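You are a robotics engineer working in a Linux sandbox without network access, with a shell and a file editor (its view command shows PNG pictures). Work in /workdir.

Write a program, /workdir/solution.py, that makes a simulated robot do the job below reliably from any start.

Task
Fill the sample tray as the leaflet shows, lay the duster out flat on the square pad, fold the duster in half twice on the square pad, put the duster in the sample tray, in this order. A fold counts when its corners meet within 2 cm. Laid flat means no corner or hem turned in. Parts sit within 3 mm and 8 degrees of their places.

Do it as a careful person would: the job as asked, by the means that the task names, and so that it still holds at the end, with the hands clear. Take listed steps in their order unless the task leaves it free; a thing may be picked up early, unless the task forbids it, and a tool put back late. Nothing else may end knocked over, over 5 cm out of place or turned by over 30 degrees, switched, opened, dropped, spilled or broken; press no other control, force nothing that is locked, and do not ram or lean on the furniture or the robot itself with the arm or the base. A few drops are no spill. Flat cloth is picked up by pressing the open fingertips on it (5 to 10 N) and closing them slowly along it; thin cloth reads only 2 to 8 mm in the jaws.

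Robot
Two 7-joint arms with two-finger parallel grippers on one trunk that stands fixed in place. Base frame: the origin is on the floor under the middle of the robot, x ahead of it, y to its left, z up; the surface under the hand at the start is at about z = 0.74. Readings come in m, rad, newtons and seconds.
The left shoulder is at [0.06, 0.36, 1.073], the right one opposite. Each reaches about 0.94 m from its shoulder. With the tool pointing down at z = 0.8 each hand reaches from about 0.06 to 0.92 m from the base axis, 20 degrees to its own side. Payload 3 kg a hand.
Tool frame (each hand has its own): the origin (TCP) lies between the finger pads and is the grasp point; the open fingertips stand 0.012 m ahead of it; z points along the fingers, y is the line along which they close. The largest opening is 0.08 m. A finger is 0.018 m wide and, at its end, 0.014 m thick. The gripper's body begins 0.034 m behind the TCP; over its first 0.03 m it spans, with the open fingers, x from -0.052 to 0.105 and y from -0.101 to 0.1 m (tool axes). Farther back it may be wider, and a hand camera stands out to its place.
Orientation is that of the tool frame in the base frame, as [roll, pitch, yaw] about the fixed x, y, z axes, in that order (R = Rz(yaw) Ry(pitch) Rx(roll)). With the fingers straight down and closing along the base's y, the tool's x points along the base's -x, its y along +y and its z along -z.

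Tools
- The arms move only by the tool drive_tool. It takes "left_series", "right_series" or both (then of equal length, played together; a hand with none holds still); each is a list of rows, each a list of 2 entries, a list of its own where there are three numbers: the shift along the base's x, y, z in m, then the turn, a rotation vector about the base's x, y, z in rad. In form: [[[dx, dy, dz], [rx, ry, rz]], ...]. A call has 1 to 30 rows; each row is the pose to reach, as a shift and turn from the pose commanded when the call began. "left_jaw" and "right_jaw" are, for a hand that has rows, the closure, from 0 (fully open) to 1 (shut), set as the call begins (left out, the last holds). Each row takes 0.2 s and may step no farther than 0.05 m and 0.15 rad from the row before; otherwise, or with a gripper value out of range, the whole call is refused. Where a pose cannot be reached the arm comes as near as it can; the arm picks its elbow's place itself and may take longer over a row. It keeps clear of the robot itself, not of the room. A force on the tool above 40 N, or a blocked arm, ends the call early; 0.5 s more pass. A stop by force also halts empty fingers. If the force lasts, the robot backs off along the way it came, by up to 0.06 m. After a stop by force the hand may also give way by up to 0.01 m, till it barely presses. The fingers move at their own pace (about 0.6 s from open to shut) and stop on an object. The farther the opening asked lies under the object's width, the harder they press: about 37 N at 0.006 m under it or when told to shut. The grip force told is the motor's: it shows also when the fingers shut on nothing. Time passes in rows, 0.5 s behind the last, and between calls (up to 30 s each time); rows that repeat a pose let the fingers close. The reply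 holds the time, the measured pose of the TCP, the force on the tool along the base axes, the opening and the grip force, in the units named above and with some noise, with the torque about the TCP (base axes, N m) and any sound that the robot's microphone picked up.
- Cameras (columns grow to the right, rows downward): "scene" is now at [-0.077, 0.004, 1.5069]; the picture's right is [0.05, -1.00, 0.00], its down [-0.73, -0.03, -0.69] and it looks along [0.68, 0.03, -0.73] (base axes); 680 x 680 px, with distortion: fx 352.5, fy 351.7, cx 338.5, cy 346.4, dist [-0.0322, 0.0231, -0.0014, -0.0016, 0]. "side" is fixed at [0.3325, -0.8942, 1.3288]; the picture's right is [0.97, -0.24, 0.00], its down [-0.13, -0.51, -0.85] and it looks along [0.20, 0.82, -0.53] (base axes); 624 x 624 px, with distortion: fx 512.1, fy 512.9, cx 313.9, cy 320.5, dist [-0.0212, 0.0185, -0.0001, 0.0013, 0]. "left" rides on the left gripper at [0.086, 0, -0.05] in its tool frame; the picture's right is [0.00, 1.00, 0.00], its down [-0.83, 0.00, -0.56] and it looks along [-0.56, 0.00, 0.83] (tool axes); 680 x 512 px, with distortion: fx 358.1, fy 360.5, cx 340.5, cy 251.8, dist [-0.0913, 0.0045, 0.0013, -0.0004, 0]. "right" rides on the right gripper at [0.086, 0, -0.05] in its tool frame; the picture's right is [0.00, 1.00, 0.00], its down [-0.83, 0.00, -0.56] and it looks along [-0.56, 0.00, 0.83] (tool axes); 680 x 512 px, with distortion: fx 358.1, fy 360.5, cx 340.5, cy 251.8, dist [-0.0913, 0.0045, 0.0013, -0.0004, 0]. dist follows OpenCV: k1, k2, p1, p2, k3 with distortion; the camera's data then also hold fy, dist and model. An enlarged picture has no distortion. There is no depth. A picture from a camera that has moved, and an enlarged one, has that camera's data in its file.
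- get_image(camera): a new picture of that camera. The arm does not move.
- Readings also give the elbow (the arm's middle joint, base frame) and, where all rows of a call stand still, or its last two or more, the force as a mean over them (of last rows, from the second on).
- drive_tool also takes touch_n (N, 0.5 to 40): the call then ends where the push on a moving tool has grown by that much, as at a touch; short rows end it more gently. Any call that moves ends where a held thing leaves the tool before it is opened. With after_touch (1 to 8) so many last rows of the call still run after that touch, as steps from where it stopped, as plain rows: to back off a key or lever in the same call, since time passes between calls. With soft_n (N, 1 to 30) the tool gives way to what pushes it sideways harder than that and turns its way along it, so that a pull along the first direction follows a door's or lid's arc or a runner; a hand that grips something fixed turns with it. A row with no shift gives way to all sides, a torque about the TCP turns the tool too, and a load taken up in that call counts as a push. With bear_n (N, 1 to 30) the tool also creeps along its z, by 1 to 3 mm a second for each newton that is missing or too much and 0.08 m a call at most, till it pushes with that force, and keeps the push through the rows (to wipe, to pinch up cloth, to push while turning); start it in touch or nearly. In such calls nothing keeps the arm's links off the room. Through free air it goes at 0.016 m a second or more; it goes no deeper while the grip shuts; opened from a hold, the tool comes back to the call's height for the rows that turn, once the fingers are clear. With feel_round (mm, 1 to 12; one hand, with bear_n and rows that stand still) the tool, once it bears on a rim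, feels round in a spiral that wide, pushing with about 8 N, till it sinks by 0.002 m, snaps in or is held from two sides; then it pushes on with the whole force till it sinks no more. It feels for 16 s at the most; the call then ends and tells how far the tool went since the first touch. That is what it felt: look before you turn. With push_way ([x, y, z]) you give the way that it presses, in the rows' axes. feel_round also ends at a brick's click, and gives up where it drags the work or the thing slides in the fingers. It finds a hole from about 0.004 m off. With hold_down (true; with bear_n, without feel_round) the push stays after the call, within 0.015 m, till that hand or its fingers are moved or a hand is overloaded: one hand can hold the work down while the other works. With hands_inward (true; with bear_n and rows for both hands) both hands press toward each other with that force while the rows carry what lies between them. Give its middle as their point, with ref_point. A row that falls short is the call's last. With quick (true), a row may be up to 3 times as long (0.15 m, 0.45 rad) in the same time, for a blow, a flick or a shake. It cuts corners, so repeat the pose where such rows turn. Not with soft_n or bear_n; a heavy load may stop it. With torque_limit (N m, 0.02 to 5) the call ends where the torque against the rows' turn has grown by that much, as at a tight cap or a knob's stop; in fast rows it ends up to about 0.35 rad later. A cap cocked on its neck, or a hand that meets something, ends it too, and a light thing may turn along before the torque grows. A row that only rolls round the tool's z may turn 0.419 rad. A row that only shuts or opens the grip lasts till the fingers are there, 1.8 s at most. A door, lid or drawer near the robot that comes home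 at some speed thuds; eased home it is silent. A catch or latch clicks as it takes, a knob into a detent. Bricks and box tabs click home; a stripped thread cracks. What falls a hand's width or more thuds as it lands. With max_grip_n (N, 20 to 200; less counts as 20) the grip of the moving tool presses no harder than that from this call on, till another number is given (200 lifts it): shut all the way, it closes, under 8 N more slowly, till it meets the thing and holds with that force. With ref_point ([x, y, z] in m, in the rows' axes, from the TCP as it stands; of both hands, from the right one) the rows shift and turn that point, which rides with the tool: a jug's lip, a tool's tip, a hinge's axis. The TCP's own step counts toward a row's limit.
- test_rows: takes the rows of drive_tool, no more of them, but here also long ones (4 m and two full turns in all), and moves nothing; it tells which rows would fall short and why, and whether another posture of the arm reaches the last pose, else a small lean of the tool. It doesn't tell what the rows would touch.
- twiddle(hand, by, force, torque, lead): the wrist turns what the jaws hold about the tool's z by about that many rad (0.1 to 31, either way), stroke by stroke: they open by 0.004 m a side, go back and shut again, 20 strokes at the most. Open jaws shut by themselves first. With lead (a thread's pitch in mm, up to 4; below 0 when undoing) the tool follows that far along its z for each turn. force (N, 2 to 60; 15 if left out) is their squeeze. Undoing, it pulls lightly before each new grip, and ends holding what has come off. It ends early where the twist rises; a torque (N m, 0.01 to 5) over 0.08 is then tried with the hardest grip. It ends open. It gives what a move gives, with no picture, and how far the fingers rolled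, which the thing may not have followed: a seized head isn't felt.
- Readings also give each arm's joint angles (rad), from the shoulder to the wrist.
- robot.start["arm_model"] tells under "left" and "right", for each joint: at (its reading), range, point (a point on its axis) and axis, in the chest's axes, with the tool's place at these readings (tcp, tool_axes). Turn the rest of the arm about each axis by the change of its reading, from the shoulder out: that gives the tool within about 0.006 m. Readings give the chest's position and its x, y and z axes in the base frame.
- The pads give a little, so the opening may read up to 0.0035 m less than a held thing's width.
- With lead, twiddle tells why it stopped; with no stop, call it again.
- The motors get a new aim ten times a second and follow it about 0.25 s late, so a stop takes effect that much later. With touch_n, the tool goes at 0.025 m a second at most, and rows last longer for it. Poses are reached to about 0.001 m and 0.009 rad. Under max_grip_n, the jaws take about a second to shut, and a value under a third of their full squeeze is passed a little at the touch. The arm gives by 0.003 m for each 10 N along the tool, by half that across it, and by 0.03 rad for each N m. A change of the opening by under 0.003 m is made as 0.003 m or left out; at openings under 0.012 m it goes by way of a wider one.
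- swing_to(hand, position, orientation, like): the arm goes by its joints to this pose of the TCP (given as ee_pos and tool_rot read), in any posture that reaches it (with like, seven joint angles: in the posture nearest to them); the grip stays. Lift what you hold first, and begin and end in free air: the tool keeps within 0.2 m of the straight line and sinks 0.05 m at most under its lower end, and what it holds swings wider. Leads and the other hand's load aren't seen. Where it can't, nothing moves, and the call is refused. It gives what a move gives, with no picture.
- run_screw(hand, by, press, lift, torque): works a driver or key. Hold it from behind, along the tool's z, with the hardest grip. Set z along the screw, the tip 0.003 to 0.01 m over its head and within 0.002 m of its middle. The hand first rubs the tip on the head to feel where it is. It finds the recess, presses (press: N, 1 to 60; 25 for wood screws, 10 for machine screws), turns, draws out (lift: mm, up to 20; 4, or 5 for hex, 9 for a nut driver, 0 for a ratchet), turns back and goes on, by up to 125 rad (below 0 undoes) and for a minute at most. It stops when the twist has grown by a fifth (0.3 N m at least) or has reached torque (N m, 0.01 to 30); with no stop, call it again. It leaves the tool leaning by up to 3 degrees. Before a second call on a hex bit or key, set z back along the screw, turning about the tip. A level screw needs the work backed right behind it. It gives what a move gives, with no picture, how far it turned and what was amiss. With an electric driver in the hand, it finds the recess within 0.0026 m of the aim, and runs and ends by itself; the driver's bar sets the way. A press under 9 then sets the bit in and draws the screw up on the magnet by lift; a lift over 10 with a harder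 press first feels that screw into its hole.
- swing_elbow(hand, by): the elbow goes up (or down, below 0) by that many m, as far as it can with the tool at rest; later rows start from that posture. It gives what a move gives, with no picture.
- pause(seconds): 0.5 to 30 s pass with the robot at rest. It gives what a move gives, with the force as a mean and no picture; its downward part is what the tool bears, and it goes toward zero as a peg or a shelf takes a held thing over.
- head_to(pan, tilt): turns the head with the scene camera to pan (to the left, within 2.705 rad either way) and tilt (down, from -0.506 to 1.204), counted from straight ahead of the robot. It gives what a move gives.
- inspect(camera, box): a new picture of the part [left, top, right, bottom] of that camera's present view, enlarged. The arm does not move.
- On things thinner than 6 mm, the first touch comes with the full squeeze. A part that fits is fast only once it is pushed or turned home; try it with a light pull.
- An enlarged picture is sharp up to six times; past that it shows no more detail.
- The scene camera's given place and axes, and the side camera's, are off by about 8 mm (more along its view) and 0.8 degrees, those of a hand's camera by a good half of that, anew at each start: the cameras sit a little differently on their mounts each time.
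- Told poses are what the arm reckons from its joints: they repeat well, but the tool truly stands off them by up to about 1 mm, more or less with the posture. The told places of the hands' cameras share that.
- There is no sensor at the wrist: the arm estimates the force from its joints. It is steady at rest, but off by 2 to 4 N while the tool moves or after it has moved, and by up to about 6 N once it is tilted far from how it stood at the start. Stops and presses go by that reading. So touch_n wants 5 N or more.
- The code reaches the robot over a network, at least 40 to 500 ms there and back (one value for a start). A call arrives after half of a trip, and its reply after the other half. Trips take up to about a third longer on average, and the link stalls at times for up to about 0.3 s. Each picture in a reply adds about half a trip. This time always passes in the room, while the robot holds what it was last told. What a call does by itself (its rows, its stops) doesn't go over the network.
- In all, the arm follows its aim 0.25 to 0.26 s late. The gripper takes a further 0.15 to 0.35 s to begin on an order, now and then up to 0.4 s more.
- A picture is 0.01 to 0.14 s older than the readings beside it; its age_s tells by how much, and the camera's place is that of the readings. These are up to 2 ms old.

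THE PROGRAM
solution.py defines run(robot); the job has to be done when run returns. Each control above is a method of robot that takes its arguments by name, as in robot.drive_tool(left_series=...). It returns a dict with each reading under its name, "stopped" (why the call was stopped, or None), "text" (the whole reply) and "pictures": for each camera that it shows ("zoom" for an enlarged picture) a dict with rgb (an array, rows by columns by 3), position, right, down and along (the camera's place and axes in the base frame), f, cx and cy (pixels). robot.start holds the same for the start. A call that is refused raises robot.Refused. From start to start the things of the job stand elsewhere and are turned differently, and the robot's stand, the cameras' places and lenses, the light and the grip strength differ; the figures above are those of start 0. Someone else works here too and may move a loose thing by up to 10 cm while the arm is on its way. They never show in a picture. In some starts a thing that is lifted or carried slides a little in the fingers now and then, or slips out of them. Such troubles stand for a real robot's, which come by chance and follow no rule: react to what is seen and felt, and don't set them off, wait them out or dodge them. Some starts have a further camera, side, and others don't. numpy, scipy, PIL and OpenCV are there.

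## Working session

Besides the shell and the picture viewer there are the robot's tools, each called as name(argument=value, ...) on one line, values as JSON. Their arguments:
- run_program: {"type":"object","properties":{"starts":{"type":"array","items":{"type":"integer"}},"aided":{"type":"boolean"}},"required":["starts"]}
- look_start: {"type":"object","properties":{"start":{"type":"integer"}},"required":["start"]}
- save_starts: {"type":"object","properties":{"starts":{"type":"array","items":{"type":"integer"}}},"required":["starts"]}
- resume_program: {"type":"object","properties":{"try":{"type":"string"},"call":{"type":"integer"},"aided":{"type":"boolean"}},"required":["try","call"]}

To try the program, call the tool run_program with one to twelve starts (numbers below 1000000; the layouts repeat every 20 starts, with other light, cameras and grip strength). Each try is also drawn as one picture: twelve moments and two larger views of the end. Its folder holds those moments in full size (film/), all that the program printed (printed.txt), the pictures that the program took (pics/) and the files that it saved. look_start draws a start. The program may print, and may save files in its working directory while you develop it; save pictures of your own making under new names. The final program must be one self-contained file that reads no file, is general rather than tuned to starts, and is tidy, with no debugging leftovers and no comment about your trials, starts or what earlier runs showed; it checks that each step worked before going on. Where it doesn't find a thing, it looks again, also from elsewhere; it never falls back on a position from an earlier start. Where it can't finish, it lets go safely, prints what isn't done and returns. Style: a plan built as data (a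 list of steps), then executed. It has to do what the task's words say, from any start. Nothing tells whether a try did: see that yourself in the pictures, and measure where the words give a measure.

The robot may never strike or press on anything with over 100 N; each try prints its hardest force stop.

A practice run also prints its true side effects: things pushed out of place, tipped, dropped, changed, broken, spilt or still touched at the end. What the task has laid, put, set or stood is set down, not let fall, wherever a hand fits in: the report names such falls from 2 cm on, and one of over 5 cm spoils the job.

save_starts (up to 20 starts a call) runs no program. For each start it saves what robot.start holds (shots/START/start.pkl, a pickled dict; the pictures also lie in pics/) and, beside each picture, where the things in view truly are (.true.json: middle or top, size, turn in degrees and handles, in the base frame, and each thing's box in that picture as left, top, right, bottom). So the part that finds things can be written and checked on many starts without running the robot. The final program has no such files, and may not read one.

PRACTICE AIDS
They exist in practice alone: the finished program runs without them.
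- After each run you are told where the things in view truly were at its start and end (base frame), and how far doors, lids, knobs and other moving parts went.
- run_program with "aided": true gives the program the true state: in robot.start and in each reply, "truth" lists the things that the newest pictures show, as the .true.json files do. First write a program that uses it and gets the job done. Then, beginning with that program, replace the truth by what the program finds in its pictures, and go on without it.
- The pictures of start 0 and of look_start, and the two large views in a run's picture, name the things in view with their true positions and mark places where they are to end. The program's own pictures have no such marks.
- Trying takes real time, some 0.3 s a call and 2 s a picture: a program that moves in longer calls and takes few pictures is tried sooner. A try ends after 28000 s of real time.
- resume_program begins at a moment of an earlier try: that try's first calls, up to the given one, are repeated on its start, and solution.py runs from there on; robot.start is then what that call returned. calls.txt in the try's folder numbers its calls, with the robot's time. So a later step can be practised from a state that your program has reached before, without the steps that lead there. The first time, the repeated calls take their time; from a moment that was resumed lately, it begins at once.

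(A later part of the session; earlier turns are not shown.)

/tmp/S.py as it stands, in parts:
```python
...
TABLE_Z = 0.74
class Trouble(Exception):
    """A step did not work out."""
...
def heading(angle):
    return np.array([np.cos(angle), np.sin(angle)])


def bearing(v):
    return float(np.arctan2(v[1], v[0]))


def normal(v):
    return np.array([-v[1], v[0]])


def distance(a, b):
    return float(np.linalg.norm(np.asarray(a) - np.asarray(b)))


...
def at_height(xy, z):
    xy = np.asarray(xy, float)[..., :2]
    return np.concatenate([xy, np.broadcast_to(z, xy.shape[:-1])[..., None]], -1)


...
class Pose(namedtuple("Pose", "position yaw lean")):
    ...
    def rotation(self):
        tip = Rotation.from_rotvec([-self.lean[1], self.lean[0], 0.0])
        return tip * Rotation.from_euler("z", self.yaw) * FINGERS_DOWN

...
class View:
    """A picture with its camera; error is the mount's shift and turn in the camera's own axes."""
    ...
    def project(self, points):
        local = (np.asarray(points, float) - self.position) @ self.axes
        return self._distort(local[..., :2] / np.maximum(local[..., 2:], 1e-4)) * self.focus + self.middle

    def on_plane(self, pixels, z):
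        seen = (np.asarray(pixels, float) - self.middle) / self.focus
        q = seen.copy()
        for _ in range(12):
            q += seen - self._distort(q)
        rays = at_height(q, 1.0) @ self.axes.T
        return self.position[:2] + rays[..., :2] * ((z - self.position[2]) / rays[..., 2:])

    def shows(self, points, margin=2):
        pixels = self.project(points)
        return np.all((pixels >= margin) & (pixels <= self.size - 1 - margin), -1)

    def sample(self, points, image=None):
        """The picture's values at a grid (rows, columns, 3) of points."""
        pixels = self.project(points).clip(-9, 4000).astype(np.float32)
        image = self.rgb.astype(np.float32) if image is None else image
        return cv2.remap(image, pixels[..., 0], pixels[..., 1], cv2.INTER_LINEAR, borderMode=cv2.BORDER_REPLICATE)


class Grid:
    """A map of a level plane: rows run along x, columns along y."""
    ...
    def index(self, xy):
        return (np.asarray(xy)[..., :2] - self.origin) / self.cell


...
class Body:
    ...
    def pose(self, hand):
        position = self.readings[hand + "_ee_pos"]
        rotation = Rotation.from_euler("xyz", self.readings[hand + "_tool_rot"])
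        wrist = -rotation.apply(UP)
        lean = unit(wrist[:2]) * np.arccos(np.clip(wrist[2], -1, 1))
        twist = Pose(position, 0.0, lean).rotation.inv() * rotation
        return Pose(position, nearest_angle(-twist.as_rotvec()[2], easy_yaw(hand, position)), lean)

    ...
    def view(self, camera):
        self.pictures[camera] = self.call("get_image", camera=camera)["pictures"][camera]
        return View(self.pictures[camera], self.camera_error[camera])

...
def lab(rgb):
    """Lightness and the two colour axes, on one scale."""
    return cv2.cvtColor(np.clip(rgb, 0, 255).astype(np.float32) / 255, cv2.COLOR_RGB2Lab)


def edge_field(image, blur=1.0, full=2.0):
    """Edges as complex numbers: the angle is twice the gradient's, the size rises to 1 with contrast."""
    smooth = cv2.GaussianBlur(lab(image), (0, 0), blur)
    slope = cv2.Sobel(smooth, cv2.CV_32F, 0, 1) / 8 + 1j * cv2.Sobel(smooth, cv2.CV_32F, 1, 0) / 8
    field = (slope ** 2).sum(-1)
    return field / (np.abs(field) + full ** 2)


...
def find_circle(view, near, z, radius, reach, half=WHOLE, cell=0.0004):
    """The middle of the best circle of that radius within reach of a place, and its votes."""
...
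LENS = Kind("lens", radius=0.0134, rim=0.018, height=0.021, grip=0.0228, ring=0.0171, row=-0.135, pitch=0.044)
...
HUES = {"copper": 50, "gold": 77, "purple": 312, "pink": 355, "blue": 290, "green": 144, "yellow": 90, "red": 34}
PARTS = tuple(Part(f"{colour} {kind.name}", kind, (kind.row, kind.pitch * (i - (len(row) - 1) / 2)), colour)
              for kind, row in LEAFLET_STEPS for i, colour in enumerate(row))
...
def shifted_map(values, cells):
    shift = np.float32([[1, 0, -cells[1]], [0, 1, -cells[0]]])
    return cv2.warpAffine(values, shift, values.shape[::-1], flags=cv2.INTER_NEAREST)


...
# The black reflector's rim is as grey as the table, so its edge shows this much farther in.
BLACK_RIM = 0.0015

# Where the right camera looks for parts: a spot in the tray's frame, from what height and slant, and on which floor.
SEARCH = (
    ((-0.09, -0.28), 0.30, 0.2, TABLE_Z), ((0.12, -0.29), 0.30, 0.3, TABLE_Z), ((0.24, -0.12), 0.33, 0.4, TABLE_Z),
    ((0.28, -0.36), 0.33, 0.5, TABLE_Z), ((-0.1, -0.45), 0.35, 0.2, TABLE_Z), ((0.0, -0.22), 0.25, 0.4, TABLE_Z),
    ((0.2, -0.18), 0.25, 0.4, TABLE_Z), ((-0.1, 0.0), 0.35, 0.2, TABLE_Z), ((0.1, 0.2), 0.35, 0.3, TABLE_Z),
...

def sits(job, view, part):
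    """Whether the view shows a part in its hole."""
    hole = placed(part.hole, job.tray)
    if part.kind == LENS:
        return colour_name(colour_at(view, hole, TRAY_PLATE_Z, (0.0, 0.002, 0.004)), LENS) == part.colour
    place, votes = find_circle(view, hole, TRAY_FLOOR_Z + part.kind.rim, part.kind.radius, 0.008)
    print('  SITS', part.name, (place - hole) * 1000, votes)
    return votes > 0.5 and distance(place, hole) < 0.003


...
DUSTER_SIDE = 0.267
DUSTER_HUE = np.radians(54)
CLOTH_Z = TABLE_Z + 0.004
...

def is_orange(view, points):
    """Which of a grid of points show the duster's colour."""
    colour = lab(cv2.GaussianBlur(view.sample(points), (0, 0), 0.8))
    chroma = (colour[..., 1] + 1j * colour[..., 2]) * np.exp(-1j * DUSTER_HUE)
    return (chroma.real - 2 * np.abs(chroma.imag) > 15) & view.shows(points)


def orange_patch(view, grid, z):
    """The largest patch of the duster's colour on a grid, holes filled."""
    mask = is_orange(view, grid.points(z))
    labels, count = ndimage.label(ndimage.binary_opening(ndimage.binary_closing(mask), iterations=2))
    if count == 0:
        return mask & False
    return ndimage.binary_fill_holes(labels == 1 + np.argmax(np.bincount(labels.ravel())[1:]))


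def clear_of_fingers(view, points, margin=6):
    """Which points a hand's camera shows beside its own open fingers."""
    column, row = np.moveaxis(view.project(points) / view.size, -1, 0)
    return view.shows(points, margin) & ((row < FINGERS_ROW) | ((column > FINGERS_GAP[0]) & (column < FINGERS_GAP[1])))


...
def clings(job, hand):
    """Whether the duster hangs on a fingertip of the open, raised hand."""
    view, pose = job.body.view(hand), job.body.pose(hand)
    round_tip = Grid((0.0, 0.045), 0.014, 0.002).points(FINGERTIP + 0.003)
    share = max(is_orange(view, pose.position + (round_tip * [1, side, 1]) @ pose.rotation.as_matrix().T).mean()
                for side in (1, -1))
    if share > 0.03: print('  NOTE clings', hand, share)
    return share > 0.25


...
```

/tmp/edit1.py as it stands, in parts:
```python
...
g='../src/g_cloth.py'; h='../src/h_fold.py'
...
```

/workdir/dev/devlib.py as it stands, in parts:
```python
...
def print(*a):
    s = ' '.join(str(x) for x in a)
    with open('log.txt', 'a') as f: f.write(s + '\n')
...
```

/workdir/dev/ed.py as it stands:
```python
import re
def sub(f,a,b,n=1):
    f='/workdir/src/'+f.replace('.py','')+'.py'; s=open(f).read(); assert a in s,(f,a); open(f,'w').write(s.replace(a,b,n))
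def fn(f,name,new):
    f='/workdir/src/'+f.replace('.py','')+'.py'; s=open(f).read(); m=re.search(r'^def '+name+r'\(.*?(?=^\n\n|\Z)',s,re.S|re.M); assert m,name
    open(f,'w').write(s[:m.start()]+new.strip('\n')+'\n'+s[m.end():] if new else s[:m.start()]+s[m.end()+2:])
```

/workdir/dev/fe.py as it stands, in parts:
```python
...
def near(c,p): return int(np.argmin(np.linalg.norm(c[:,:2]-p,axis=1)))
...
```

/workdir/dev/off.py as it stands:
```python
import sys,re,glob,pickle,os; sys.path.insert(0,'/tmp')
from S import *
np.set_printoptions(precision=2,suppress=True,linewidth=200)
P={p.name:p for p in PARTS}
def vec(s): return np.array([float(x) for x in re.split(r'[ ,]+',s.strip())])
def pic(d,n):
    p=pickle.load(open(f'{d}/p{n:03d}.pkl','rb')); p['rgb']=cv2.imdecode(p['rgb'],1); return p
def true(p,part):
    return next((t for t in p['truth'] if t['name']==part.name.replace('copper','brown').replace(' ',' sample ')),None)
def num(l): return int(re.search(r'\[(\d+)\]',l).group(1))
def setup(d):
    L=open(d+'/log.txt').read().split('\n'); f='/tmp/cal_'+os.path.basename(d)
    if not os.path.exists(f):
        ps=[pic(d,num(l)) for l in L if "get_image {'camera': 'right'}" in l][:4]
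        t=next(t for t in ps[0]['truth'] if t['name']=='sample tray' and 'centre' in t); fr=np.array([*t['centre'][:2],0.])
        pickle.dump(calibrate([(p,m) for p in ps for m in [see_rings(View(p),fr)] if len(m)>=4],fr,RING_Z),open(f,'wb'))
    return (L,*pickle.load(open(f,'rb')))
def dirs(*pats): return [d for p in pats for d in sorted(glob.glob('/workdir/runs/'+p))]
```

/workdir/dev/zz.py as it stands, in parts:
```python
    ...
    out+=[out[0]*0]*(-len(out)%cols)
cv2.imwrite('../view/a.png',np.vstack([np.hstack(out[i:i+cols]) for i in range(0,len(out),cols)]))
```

```bash
cd /workdir/dev; sed -n 312,392p ../runs/056_start51/log.txt | cut -c1-210; grep -n "DROP\|Could" ../runs/056_start55/log.txt | tail -12; python - <<'EOF'
from off import *
d='../runs/056_start51'
p=pic(d,259)
for t in p['truth']:
    if 'lens' in t['name']: print(t)
EOF
```

```text
STEP seat the pink lens 237
   [238] t=410.0 drive_tool {} Rx1 [0.4645, -0.4704, 0.8192] F[-0.4, -0.8, -0.6] o=0.0335/0.0
   [239] t=412.2 drive_tool {'right_jaw': 0.0} Rx3 [0.4324, -0.588, 0.812] F[0.8, -1.3, -1.1] o=0.0797/0.0
   [240] t=412.2 get_image {'camera': 'right'}
   [241] t=415.7 drive_tool {'right_jaw': 0.515} Rx3 [0.4317, -0.5886, 0.791] F[0.6, -1.4, 0.1] o=0.0387/0.1
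   [242] t=417.7 drive_tool {'touch_n': 7} Rx1 [0.431, -0.5884, 0.7624] F[-0.8, 0.2, 0.3] o=0.0387/0.0
   [243] t=419.3 drive_tool {'right_jaw': 1.0} Rx1 [0.4311, -0.5885, 0.7626] F[-0.9, 0.0, 0.4] o=0.0257/20.8
   [244] t=420.9 drive_tool {} Rx3 [0.4312, -0.5886, 0.8059] F[-1.0, -0.6, -0.5] o=0.0257/20.8
   [245] t=422.5 drive_tool {'right_jaw': 0.627} Rx3 [0.4312, -0.5885, 0.8057] F[-1.0, -0.8, -0.3] o=0.0298/0.0
   [246] t=422.5 get_image {'camera': 'right'}
  DROP pink lens (64, array([-14.4574,   1.2735, -10.8   ]))
Could not seat the pink lens: dropped.
   [247] t=424.8 drive_tool {} Rx2 [0.4789, -0.5596, 0.8064] F[0.1, -1.0, -0.1] o=0.0298/0.1
   [248] t=427.5 drive_tool {'touch_n': 5} Rx2 [0.4794, -0.5597, 0.7608] F[-0.4, -1.5, -0.2] o=0.0298/0.1
   [249] t=429.0 drive_tool {'right_jaw': 0.577} Rx1 [0.4794, -0.5597, 0.7607] F[-0.2, -1.5, -0.4] o=0.0338/0.0
   [250] t=430.4 drive_tool {} Rx3 [0.4796, -0.5598, 0.8034] F[0.3, -0.1, 0.3] o=0.0338/0.0
   [251] t=431.7 drive_tool {} Rx2 [0.4794, -0.5599, 0.8598] F[0.6, -1.4, -1.0] o=0.0338/0.1
   [252] t=435.4 drive_tool {'right_jaw': 0.0} Rx14 [0.4887, -0.3602, 0.9279] F[0.1, -2.8, -1.0] o=0.0794/0.1
   [253] t=435.4 get_image {'camera': 'right'}
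  NOTE tray [ 0.5983 -0.3598  0.0015] [(0.1, 0.92), (0.2, 0.97), (0.4, 0.64), (0.3, 0.96), (0.2, 0.94), (0.2, 0.97), (0.3, 0.98), (0.1, 0.98), (0.1, 0.98), (0.2, 0.99), (0.2, 0.99)]
STEP find the parts 253
   [254] t=439.2 drive_tool {'right_jaw': 0.0} Rx7 [0.5102, -0.6386, 0.9546] F[0.6, -2.0, -2.3] o=0.0794/0.1
   [255] t=439.2 get_image {'camera': 'right'}
   [256] t=442.9 drive_tool {'right_jaw': 0.0} Rx5 [0.6965, -0.6508, 0.9538] F[-2.2, -0.7, 1.4] o=0.0794/0.1
   [257] t=442.9 get_image {'camera': 'right'}
   [258] t=445.6 drive_tool {'right_jaw': 0.0} Rx5 [0.7851, -0.4798, 0.9781] F[-0.1, -0.9, -1.0] o=0.0794/0.1
   [259] t=445.6 get_image {'camera': 'right'}
STEP seat the copper reflector 259
STEP seat the white reflector 259
STEP seat the black reflector 259
STEP seat the gold reflector 259
STEP seat the silver reflector 259
STEP seat the purple lens 259
STEP seat the pink lens 259
   [260] t=450.8 drive_tool {'right_jaw': 0.0} Rx14 [0.4152, -0.5867, 0.8116] F[-0.1, -1.0, 0.7] o=0.0794/0.0
   [261] t=450.8 get_image {'camera': 'right'}
   [262] t=453.5 drive_tool {'right_jaw': 0.515} Rx3 [0.4155, -0.594, 0.7912] F[0.7, -1.0, 0.3] o=0.0384/0.0
   [263] t=455.6 drive_tool {'touch_n': 7} Rx1 [0.4152, -0.5943, 0.7627] F[-0.6, -0.3, 1.6] o=0.0384/0.1
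   [264] t=456.8 drive_tool {'right_jaw': 1.0} Rx1 [0.4152, -0.5944, 0.7627] F[0.0, -0.2, 1.5] o=0.0211/21.0
   [265] t=458.3 drive_tool {} Rx3 [0.4155, -0.5939, 0.8063] F[0.3, -0.3, 0.0] o=0.0211/20.5
   [266] t=460.3 drive_tool {} Rx4 [0.4636, -0.4255, 0.806] F[1.1, -1.6, -0.5] o=0.0211/21.5
   [267] t=460.3 get_image {'camera': 'right'}
  RING pink lens [ 0.3534 -0.61  ] 0.98 aside [ 0.4045 -0.0104] slide -2.4
   [268] t=462.1 drive_tool {} Rx2 [0.4633, -0.4278, 0.7919] F[0.9, -0.5, 0.8] o=0.0211/21.6
   [269] t=463.6 drive_tool {} Rx3 [0.463, -0.4263, 0.7786] F[0.0, -1.3, 0.0] o=0.0211/21.2
   [270] t=465.3 drive_tool {'touch_n': 6} Rx5 [0.4635, -0.426, 0.7736] F[0.2, -1.5, -1.0] o=0.0208/20.9 stopped in row 4 (right hand): the force on the tool changed by as much as was asked
  DEPTH pink lens [0.1361 0.586  5.8   ]
Could not seat the pink lens: it does not go into its hole.
   [271] t=466.3 drive_tool {} Rx1 [0.463, -0.4265, 0.8092] F[0.4, -1.5, -0.2] o=0.0208/21.2
   [272] t=467.6 drive_tool {} Rx2 [0.4632, -0.4264, 0.86] F[0.7, -1.9, -0.4] o=0.0208/21.0
   [273] t=471.3 drive_tool {'right_jaw': 0.0} Rx14 [0.4895, -0.3605, 0.9283] F[-1.2, -0.5, 0.0] o=0.08/0.1
   [274] t=471.3 get_image {'camera': 'right'}
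  NOTE tray [ 0.5984 -0.3599  0.0014] [(0.1, 0.9), (0.1, 0.96), (0.4, 0.63), (0.2, 0.96), (0.1, 0.93), (0.2, 0.97), (0.5, 0.58), (0.1, 0.98), (0.0, 0.98), (0.2, 0.99), (0.1, 0.98)]
STEP find the parts 274
   [275] t=475.1 drive_tool {'right_jaw': 0.0} Rx7 [0.5092, -0.6387, 0.9542] F[0.3, -1.4, -0.9] o=0.08/0.1
   [276] t=475.1 get_image {'camera': 'right'}
   [277] t=478.7 drive_tool {'right_jaw': 0.0} Rx5 [0.6957, -0.6524, 0.9534] F[1.3, -0.6, -0.2] o=0.08/0.1
   [278] t=478.7 get_image {'camera': 'right'}
   [279] t=482.3 drive_tool {'right_jaw': 0.0} Rx5 [0.7852, -0.4779, 0.9782] F[0.6, -1.7, 0.1] o=0.08/0.1
   [280] t=482.3 get_image {'camera': 'right'}
   [281] t=486.0 drive_tool {'right_jaw': 0.0} Rx6 [0.8035, -0.7179, 0.971] F[0.6, -1.6, 1.1] o=0.08/0.1
   [282] t=486.0 get_image {'camera': 'right'}
   [283] t=490.1 drive_tool {'right_jaw': 0.0} Rx8 [0.489, -0.811, 1.0037] F[1.4, 0.3, -1.9] o=0.08/0.0
   [284] t=490.1 get_image {'camera': 'right'}
   [285] t=493.8 drive_tool {'right_jaw': 0.0} Rx6 [0.5743, -0.581, 0.9038] F[0.0, -1.5, 0.5] o=0.08/0.2
   [286] t=493.8 get_image {'camera': 'right'}
   [287] t=496.6 drive_tool {'right_jaw': 0.0} Rx5 [0.7757, -0.5389, 0.9044] F[-0.4, -0.2, -0.3] o=0.08/0.1
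   [288] t=496.6 get_image {'camera': 'right'}
   [289] t=500.7 drive_tool {'right_jaw': 0.0} Rx8 [0.4894, -0.3601, 1.0036] F[0.9, -1.4, -1.2] o=0.08/0.1
   [290] t=500.7 get_image {'camera': 'right'}
   [291] t=503.7 drive_tool {'right_jaw': 0.0} Rx6 [0.6621, -0.159, 1.0015] F[1.0, -0.8, -0.6] o=0.08/0.1
   [292] t=503.7 get_image {'camera': 'right'}
   [293] t=506.6 drive_tool {'right_jaw': 0.0} Rx6 [0.5588, -0.3598, 0.9053] F[0.2, -0.6, -1.0] o=0.08/0.0
   [294] t=506.6 get_image {'camera': 'right'}
STEP seat the copper reflector 294
STEP seat the white reflector 294
STEP seat the black reflector 294
STEP seat the gold reflector 294
STEP seat the silver reflector 294
STEP seat the purple lens 294
STEP seat the pink lens 294
126:Could not seat the black reflector: dropped.
180:  DROP gold reflector (15, array([18.3875, 11.8633, -9.    ]))
181:Could not seat the gold reflector: dropped.
228:  DROP silver reflector (0, array([  0.5445,  -0.6927, -12.    ]))
229:Could not seat the silver reflector: dropped.
277:  DROP purple lens (0, array([ -0.7823,  -0.0978, -11.8   ]))
278:Could not seat the purple lens: dropped.
326:  DROP pink lens (64, array([ -3.3675,  14.3344, -10.8   ]))
327:Could not seat the pink lens: dropped.
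371:Could not seat the pink lens: it does not go into its hole.
429:Could not seat the pink lens: it is not in sight.
485:Could not seat the pink lens: it is not in sight.
{'name': 'blue sample lens', 'centre': [0.528, -0.605, 0.751], 'size': [0.027, 0.027, 0.021], 'yaw': 145.0, 'tilt': 0, 'foot_top_z': [0.74, 0.761]}
{'name': 'pink sample lens', 'centre': [0.417, -0.587, 0.752], 'size': [0.027, 0.027, 0.021], 'yaw': 91.0, 'tilt': 64, 'foot_top_z': [0.733, 0.771]}
{'name': 'red sample lens', 'centre': [0.449, -0.643, 0.751], 'size': [0.027, 0.027, 0.021], 'yaw': 15.0, 'tilt': 0, 'foot_top_z': [0.74, 0.761]}
{'name': 'purple sample lens', 'centre': [0.465, -0.47, 0.756], 'size': [0.027, 0.027, 0.021], 'yaw': 165.0, 'tilt': 0, 'foot_top_z': [0.745, 0.766]}
{'name': 'yellow sample lens', 'centre': [0.7, -0.64, 0.751], 'size': [0.027, 0.027, 0.021], 'yaw': -108.0, 'tilt': 0, 'foot_top_z': [0.74, 0.761]}
{'name': 'green sample lens', 'centre': [0.455, -0.699, 0.751], 'size': [0.027, 0.027, 0.021], 'yaw': -101.0, 'tilt': 0, 'foot_top_z': [0.74, 0.761]}
```

```bash
cd /workdir/dev; python - <<'EOF'
from off import *
out=[]
for d,ns in (('../runs/056_start51',(246,255,261,267,286,292)),('../runs/056_start55',None)):
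    L=open(d+'/log.txt').read().split('\n')
    if ns is None:
        ns=[num(l) for l in L[324:372] if 'get_image' in l]; print(ns); ns=[ns[0],ns[2],ns[-3],ns[-2]]; print('\n'.join(l[:150] for l in L[344:378]))
    for n in ns:
        p=pic(d,n); t=true(p,P['pink lens'])
        if not t: continue
        v=View(p); c=v.project(np.array(t['centre'])); s=0.035*v.focus[0]/distance(v.position,t['centre'])
        M=np.float32([[140/s,0,140-c[0]*140/s],[0,140/s,140-c[1]*140/s]])
        im=cv2.warpAffine(p['rgb'],M,(280,280),flags=cv2.INTER_CUBIC)[...,::-1].copy(); cv2.putText(im,f"{n} t{t['tilt']} y{t['yaw']}",(3,14),0,.5,(0,255,255),1); out.append(im)
out+=[out[0]*0]*(-len(out)%4); cv2.imwrite('../view/a.png',np.vstack([np.hstack(out[i:i+4]) for i in range(0,len(out),4)]))
EOF
```

```text
[249, 256, 258, 260, 262, 264, 270]
STEP seat the black reflector 262
STEP seat the gold reflector 262
STEP seat the silver reflector 262
STEP seat the purple lens 262
STEP seat the pink lens 262
   [263] t=371.3 drive_tool {'right_jaw': 0.0} Rx7 [0.6588, -0.3988, 0.8121] F[0.0, 2.0, 1.8] o=0.0799/0.1
   [264] t=371.3 get_image {'camera': 'right'}
   [265] t=373.2 drive_tool {'right_jaw': 0.515} Rx3 [0.6566, -0.4028, 0.7911] F[2.1, 0.4, 0.5] o=0.0383/0.1
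   [266] t=375.0 drive_tool {'touch_n': 7} Rx1 [0.6572, -0.4028, 0.7624] F[-0.4, 1.0, 1.3] o=0.0383/0.1
   [267] t=376.2 drive_tool {'right_jaw': 1.0} Rx1 [0.6571, -0.4027, 0.7623] F[-0.4, 0.9, 1.1] o=0.0211/21.3
   [268] t=377.4 drive_tool {} Rx3 [0.6573, -0.404, 0.8061] F[-0.6, 1.5, -0.8] o=0.0211/20.9
   [269] t=380.8 drive_tool {} Rx13 [0.3134, -0.2259, 0.8057] F[2.1, 0.3, 0.7] o=0.0211/20.6
   [270] t=380.8 get_image {'camera': 'right'}
  RING pink lens [0.0812 0.2402] 0.98 aside [ 1.205  -0.0105] slide -0.9
   [271] t=382.0 drive_tool {} Rx2 [0.3143, -0.2251, 0.7932] F[0.1, 1.0, -0.4] o=0.0211/20.7
   [272] t=383.2 drive_tool {} Rx3 [0.3118, -0.225, 0.7786] F[0.0, 0.9, 0.4] o=0.0211/20.9
   [273] t=384.5 drive_tool {'touch_n': 6} Rx5 [0.313, -0.2249, 0.7739] F[0.1, 0.0, 1.2] o=0.0211/20.5 stopped in row 4 (right hand): the force on the
  DEPTH pink lens [0.0098 0.5481 6.1   ]
   [274] t=385.3 drive_tool {} Rx1 [0.3119, -0.2258, 0.7778] F[1.2, 0.7, -0.5] o=0.0211/21.0
   [275] t=386.3 drive_tool {} Rx2 [0.3133, -0.2236, 0.7786] F[0.2, 0.9, -0.2] o=0.0211/20.7
   [276] t=387.6 drive_tool {'touch_n': 6} Rx5 [0.3135, -0.224, 0.7741] F[0.5, 1.6, -0.1] o=0.0211/21.6 stopped in row 4 (right hand): the force on th
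  DEPTH pink lens [0.5098 1.4481 6.3   ]
   [277] t=388.4 drive_tool {} Rx1 [0.3133, -0.2239, 0.7773] F[0.1, 0.2, -1.5] o=0.0211/21.4
   [278] t=389.4 drive_tool {} Rx2 [0.3131, -0.2267, 0.7791] F[0.8, 1.3, -1.3] o=0.0208/21.1
   [279] t=390.9 drive_tool {'touch_n': 6} Rx5 [0.3135, -0.2261, 0.7735] F[1.2, 1.5, 1.2] o=0.0208/21.1 stopped in row 4 (right hand): the force on th
  DEPTH pink lens [ 0.5098 -0.6519  5.7   ]
Could not seat the pink lens: it does not go into its hole.
   [280] t=392.3 drive_tool {} Rx1 [0.3127, -0.2264, 0.8092] F[0.4, 1.7, -1.5] o=0.0208/21.0
   [281] t=393.5 drive_tool {} Rx2 [0.3131, -0.2271, 0.8599] F[0.1, 0.4, -0.7] o=0.0208/21.2
   [282] t=396.9 drive_tool {'right_jaw': 0.0} Rx14 [0.3391, -0.1592, 0.9275] F[1.4, 1.1, -0.9] o=0.0799/0.0 heard: thud, thud
   [283] t=396.9 get_image {'camera': 'right'}
  NOTE tray [ 0.4495 -0.1593  0.0007] [(0.1, 0.93), (0.1, 0.97), (0.4, 0.67), (0.1, 0.97), (0.2, 0.94), (0.1, 0.97), (0.3, 0.98), (0.1, 0.98), (0.1, 0
STEP find the parts 283
   [284] t=399.3 drive_tool {'right_jaw': 0.0} Rx7 [0.3602, -0.4396, 0.9554] F[-1.2, 1.2, -1.4] o=0.0799/0.0
```

View /workdir/view/a.png

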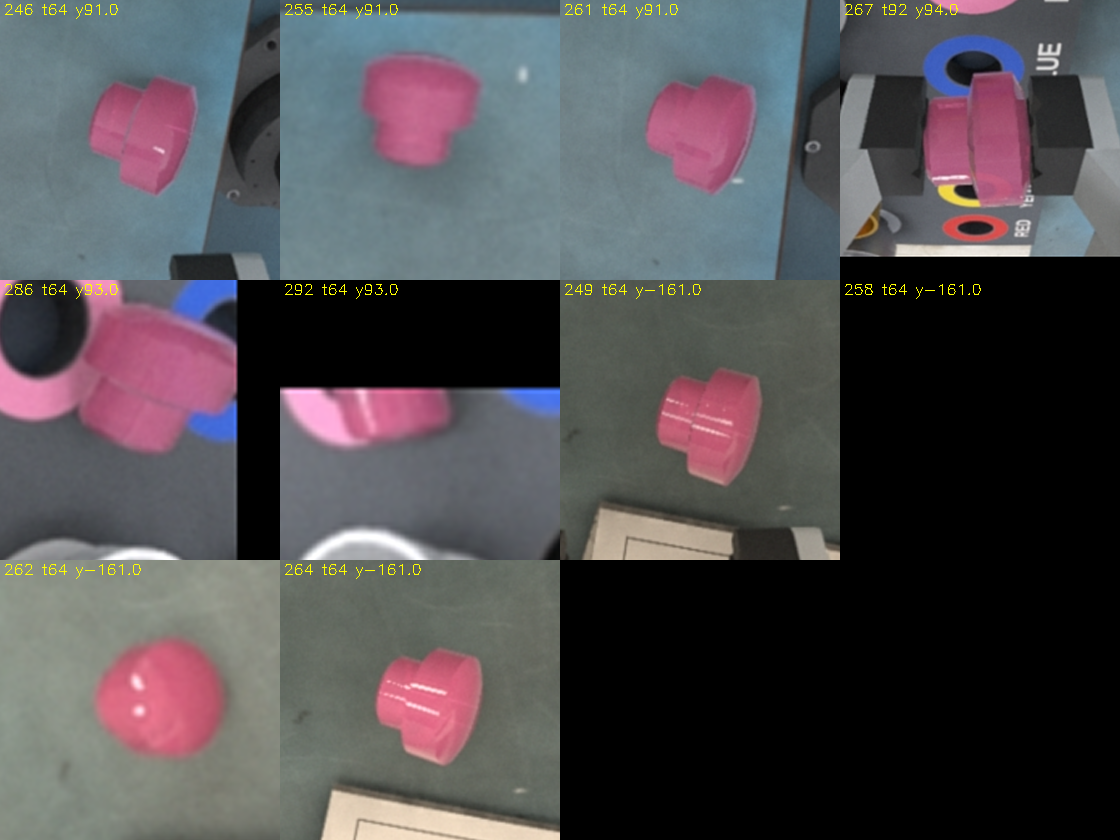

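```bash
cd /workdir/dev; cat > /tmp/e2.py <<'EOF'
from ed import *
sub('e_parts','''def sits(job, view, part):''','''def lens_outline(view, grid, head, lean):
    """The cells that a lens with the middle of its head at a point would cover in a view."""
    spokes = heading(np.linspace(0, 2 * np.pi, 24, endpoint=False)).T
    covered = np.zeros(grid.shape, np.uint8)
    for solid in LENS_SOLIDS:
        points = np.concatenate([at_height(spokes * radius, z) for radius, z in solid])
        points = head + Rotation.from_rotvec([*normal(lean), 0.0]).apply(points)
        cells = grid.index(view.on_plane(view.project(points), head[2]))
        cv2.fillConvexPoly(covered, cv2.convexHull(np.int32(cells[:, ::-1].round())), 1)
    return covered > 0


def see_lens(view, part, near):
    """The middle of a lens's head, near a point, and the way the lens leans, which is zero if it stands."""
    grid = Grid(near, 0.035, 0.0004)
    seen = colour_patch(view, grid, near[2], HUES[part.colour])
    if not seen.any():
        raise Trouble("it is not where it was seen")
    fits = []
    for lean in [np.zeros(2), *heading(np.radians(np.arange(0, 360, 5))).T * LENS_FALLEN_TILT]:
        model = lens_outline(view, grid, near, lean)
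        shift = np.argwhere(seen).mean(0) - np.argwhere(model).mean(0)
        misfit = (seen != shifted_map(np.uint8(model), -shift)).sum()
        fits.append((misfit, near + at_height(shift * grid.cell, 0.0), lean))
    return min(fits, key=lambda fit: fit[0])[1:]


def sits(job, view, part):''')
sub('e_parts','''BLACK_RIM = 0.0015
''','''BLACK_RIM = 0.0015

# A lens's stem and head, as circles (radius, height over the head's middle); fallen, it rests on the edges of both.
LENS_SOLIDS = (((0.0088, -0.0135), (0.0088, -0.0045)), ((0.0134, -0.0045), (0.0134, 0.0045), (0.006, 0.007)))
LENS_HEAD_HEIGHT, LENS_FALLEN_TILT = 0.014, 1.12
''')
# shared colour patch helpers
s=open('/workdir/src/f_shape.py').read()
fn('f_shape','is_orange',''); fn('f_shape','orange_patch','')
sub('f_shape','DUSTER_HUE = np.radians(54)','DUSTER_HUE = 54')
sub('f_shape','orange_patch(view, grid, z)','colour_patch(view, grid, z, DUSTER_HUE)')
sub('f_shape','''    share = max(is_orange(view, pose.position + (round_tip * [1, side, 1]) @ pose.rotation.as_matrix().T).mean()
                for side in (1, -1))''','''    tips = (pose.position + (round_tip * [1, side, 1]) @ pose.rotation.as_matrix().T for side in (1, -1))
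    share = max(has_hue(view, points, DUSTER_HUE).mean() for points in tips)''')
sub('b_see','''def edge_field(''','''def has_hue(view, points, degrees):
    """Which of a grid of points show a strong colour of this hue."""
    colour = lab(cv2.GaussianBlur(view.sample(points), (0, 0), 0.8))
    chroma = (colour[..., 1] + 1j * colour[..., 2]) * np.exp(-1j * np.radians(degrees))
    return (chroma.real - 2 * np.abs(chroma.imag) > 15) & view.shows(points)


def colour_patch(view, grid, z, degrees):
    """The largest patch of a hue on a grid, holes filled."""
    mask = has_hue(view, grid.points(z), degrees)
    labels, count = ndimage.label(ndimage.binary_opening(ndimage.binary_closing(mask), iterations=2))
    if count == 0:
        return mask & False
    return ndimage.binary_fill_holes(labels == 1 + np.argmax(np.bincount(labels.ravel())[1:]))


def edge_field(''')
EOF
PYTHONPATH=. python /tmp/e2.py; cat ../src/*.py > /tmp/S.py; cat > tl.py <<'EOF'
from off import *
import collections
res=collections.Counter()
for d in dirs(*sys.argv[1:]):
    L=open(d+'/log.txt').read().split('\n')
    for n in [num(l) for l in L if "get_image {'camera': 'right'}" in l][5:]:
        p=pic(d,n); v=View(p)
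        for part in PARTS[5:]:
            t=true(p,part)
            if not t or 'tilt' not in t or t['centre'][2]>.7525: continue
            c=at_height(t['centre'],.754); sl=np.degrees(np.arctan2(distance(c[:2],v.position[:2]),v.position[2]-c[2]))
            if not clear_of_fingers(v,c,40) or distance(c,v.position)>.3 or (sl>32 and not t['tilt']): continue
            try: h,lean=see_lens(v,part,c)
            except Trouble: h,lean=c,np.array([9,9])
            res[(t['tilt']>30,lean.any(),part.colour if (t['tilt']>30)!=lean.any() else '')]+=1
            if t['tilt'] or lean.any(): print(d[-11:],n,part.colour,'slant %.0f'%sl,t['tilt'],t['yaw'],(h-c)*1000,np.degrees(bearing(lean)).round() if lean.any() else None)
print(res)
EOF
python tl.py '056_start5[15]' | tail -50; cat ../runs/05[0-9]_start*/log.txt | grep -B1 "DEPTH" | grep -o "o=0.0[0-9]*\|DEPTH [a-z]* [a-z]*" | paste - - | awk '{print $4,$1}' | sort | uniq -c | awk '{printf "%s %s %s; ",$2,$3,$1}'
```

```text
056_start51 17 purple slant 17 0 154.0 [-7.33 -0.84  0.  ] -115.0
056_start51 38 purple slant 17 0 154.0 [-4.55  0.38  0.  ] -10.0
056_start51 74 purple slant 17 0 154.0 [-7.36 -0.48  0.  ] -115.0
056_start51 113 purple slant 17 0 154.0 [-7.26 -0.68  0.  ] -115.0
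056_start51 149 purple slant 17 0 154.0 [-7.77 -0.55  0.  ] -125.0
056_start51 185 purple slant 17 0 154.0 [-7.53 -0.44  0.  ] -115.0
056_start51 221 purple slant 17 0 155.0 [-7.56 -1.34  0.  ] -115.0
056_start51 240 red slant 18 0 15.0 [ 0.16 -5.62  0.  ] -135.0
056_start51 246 pink slant 42 64 91.0 [-3.44 -3.38  0.  ] 175.0
056_start51 246 red slant 20 0 15.0 [ 0.51 -5.29  0.  ] -130.0
056_start51 255 pink slant 12 64 91.0 [-9.94 -0.77  0.  ] 175.0
056_start51 261 pink slant 39 64 91.0 [-3.17 -3.57  0.  ] 175.0
056_start51 261 red slant 23 0 15.0 [ 1.13 -5.4   0.  ] -140.0
056_start55 17 purple slant 24 0 2.0 [-2.34  2.38  0.  ] -110.0
056_start55 38 purple slant 24 0 2.0 [0.34 3.23 0.  ] -10.0
056_start55 74 purple slant 24 0 2.0 [-0.14  3.34  0.  ] -15.0
056_start55 110 purple slant 24 0 2.0 [-2.28  2.41  0.  ] -110.0
056_start55 152 purple slant 24 0 2.0 [0.02 3.37 0.  ] -10.0
056_start55 188 purple slant 24 0 2.0 [-0.09  3.56  0.  ] -10.0
056_start55 224 purple slant 24 0 2.0 [0.03 4.05 0.  ] -10.0
056_start55 249 pink slant 38 64 -161.0 [0.92 0.72 0.  ] -20.0
056_start55 264 pink slant 36 64 -161.0 [0.99 0.47 0.  ] -35.0
Counter({(False, np.False_, ''): 163, (False, np.True_, 'purple'): 14, (True, np.True_, ''): 5, (False, np.True_, 'red'): 3})
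lens o=0.0208 2; lens o=0.0211 2; lens o=0.0248 1; lens o=0.025 2; lens o=0.0251 7; lens o=0.0252 11; lens o=0.0253 76; lens o=0.0254 40; lens o=0.0255 27; lens o=0.0256 52; lens o=0.0257 26; lens o=0.0258 20; lens o=0.0259 28; lens o=0.026 12; reflector o=0.036 1; reflector o=0.0362 2; reflector o=0.0363 7; reflector o=0.0364 16; reflector o=0.0365 23; reflector o=0.0366 10; reflector o=0.0367 24; reflector o=0.0368 41; reflector o=0.0369 21; reflector o=0.037 22; reflector o=0.0371 46; reflector o=0.0372 18; reflector o=0.0373 12; reflector o=0.0374 7; reflector o=0.0375 4; 
```

```bash
cd /workdir/dev; python - <<'EOF'
from off import *
out=[]
for d,n,name in (('056_start51',17,'purple'),('056_start51',38,'purple'),('056_start51',240,'red'),('056_start55',17,'purple'),('056_start51',255,'pink'),('056_start51',261,'pink')):
    p=pic('../runs/'+d,n); part=P[name+' lens']; t=true(p,part); v=View(p); c=at_height(t['centre'],.754); g=Grid(c,.035,.0004)
    im=v.sample(g.points(.754)).astype(np.uint8)[...,::-1]; m=colour_patch(v,g,.754,HUES[name]); print(name,lab(v.sample(g.points(.754)))[88,88])
    out.append(np.vstack([im,np.dstack([np.uint8(m)*255,np.uint8(lens_outline(v,g,c,np.zeros(2)))*255,np.uint8(m)*255])]))
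cv2.imwrite('../view/a.png',np.hstack(out))
EOF
```

```text
purple [ 35.8   25.64 -31.83]
purple [ 36.06  25.77 -31.72]
red [36.49 48.22 31.86]
purple [ 30.37  30.95 -29.91]
pink [55.45 40.78 -3.67]
pink [54.14 38.27 -3.97]
```

View /workdir/view/a.png

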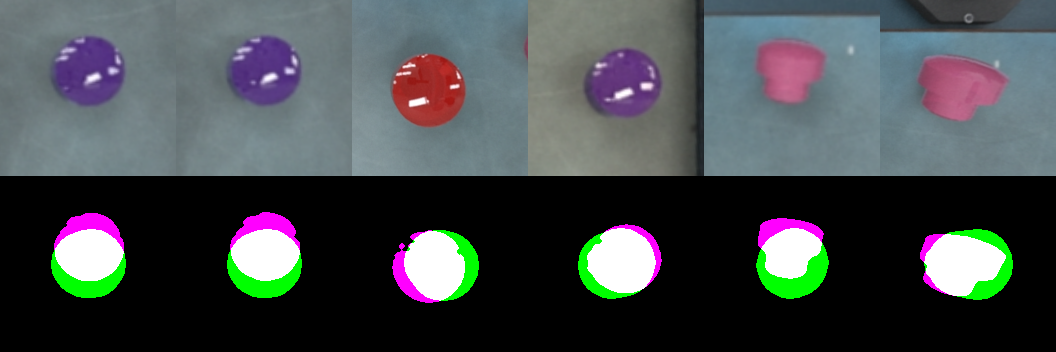

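```bash
cd /workdir/dev; cat > tl2.py <<'EOF'
from off import *
up=[];dn=[]
for d in dirs(*sys.argv[1:]):
    L=open(d+'/log.txt').read().split('\n')
    for n in [num(l) for l in L if "get_image {'camera': 'right'}" in l][5:(99 if '056_start5' in d and d[-1] in '15' else 9)]:
        p=pic(d,n); v=View(p)
        for part in PARTS[5:]:
            t=true(p,part)
            if not t or 'tilt' not in t or t['centre'][2]>.7525: continue
            c=at_height(t['centre'],.754); sl=np.degrees(np.arctan2(distance(c[:2],v.position[:2]),v.position[2]-c[2]))
            if not clear_of_fingers(v,c,40) or distance(c,v.position)>.4 or (sl>32 and not t['tilt']): continue
            votes=find_circle(v,c[:2],TABLE_Z+LENS.rim,LENS.radius,.016)[1]
            (dn if t['tilt'] else up).append((round(votes,2),round(sl),part.colour,d[-11:],n))
print(len(up),sorted(up)[:14]); print(sorted(dn))
EOF
python tl2.py '056_start*' '055_start*'
```

```text
330 [(0.59, 30, 'green', '055_start43', 21), (0.61, 31, 'green', '056_start43', 21), (0.8, 20, 'blue', '055_start44', 17), (0.8, 32, 'blue', '055_start44', 15), (0.81, 20, 'blue', '056_start44', 17), (0.81, 30, 'pink', '056_start51', 132), (0.81, 32, 'blue', '056_start44', 15), (0.82, 25, 'blue', '056_start51', 138), (0.82, 30, 'purple', '055_start50', 19), (0.83, 30, 'green', '055_start44', 17), (0.83, 30, 'green', '056_start44', 17), (0.83, 30, 'pink', '056_start51', 153), (0.83, 30, 'purple', '056_start50', 19), (0.83, 31, 'pink', '055_start44', 15)]
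[(0.49, 38, 'pink', '056_start55', 249), (0.51, 42, 'pink', '056_start51', 246), (0.59, 36, 'pink', '056_start55', 264), (0.59, 39, 'pink', '056_start51', 261), (0.66, 35, 'pink', '056_start55', 260), (0.69, 12, 'pink', '056_start51', 255), (0.82, 29, 'pink', '056_start55', 262)]
```

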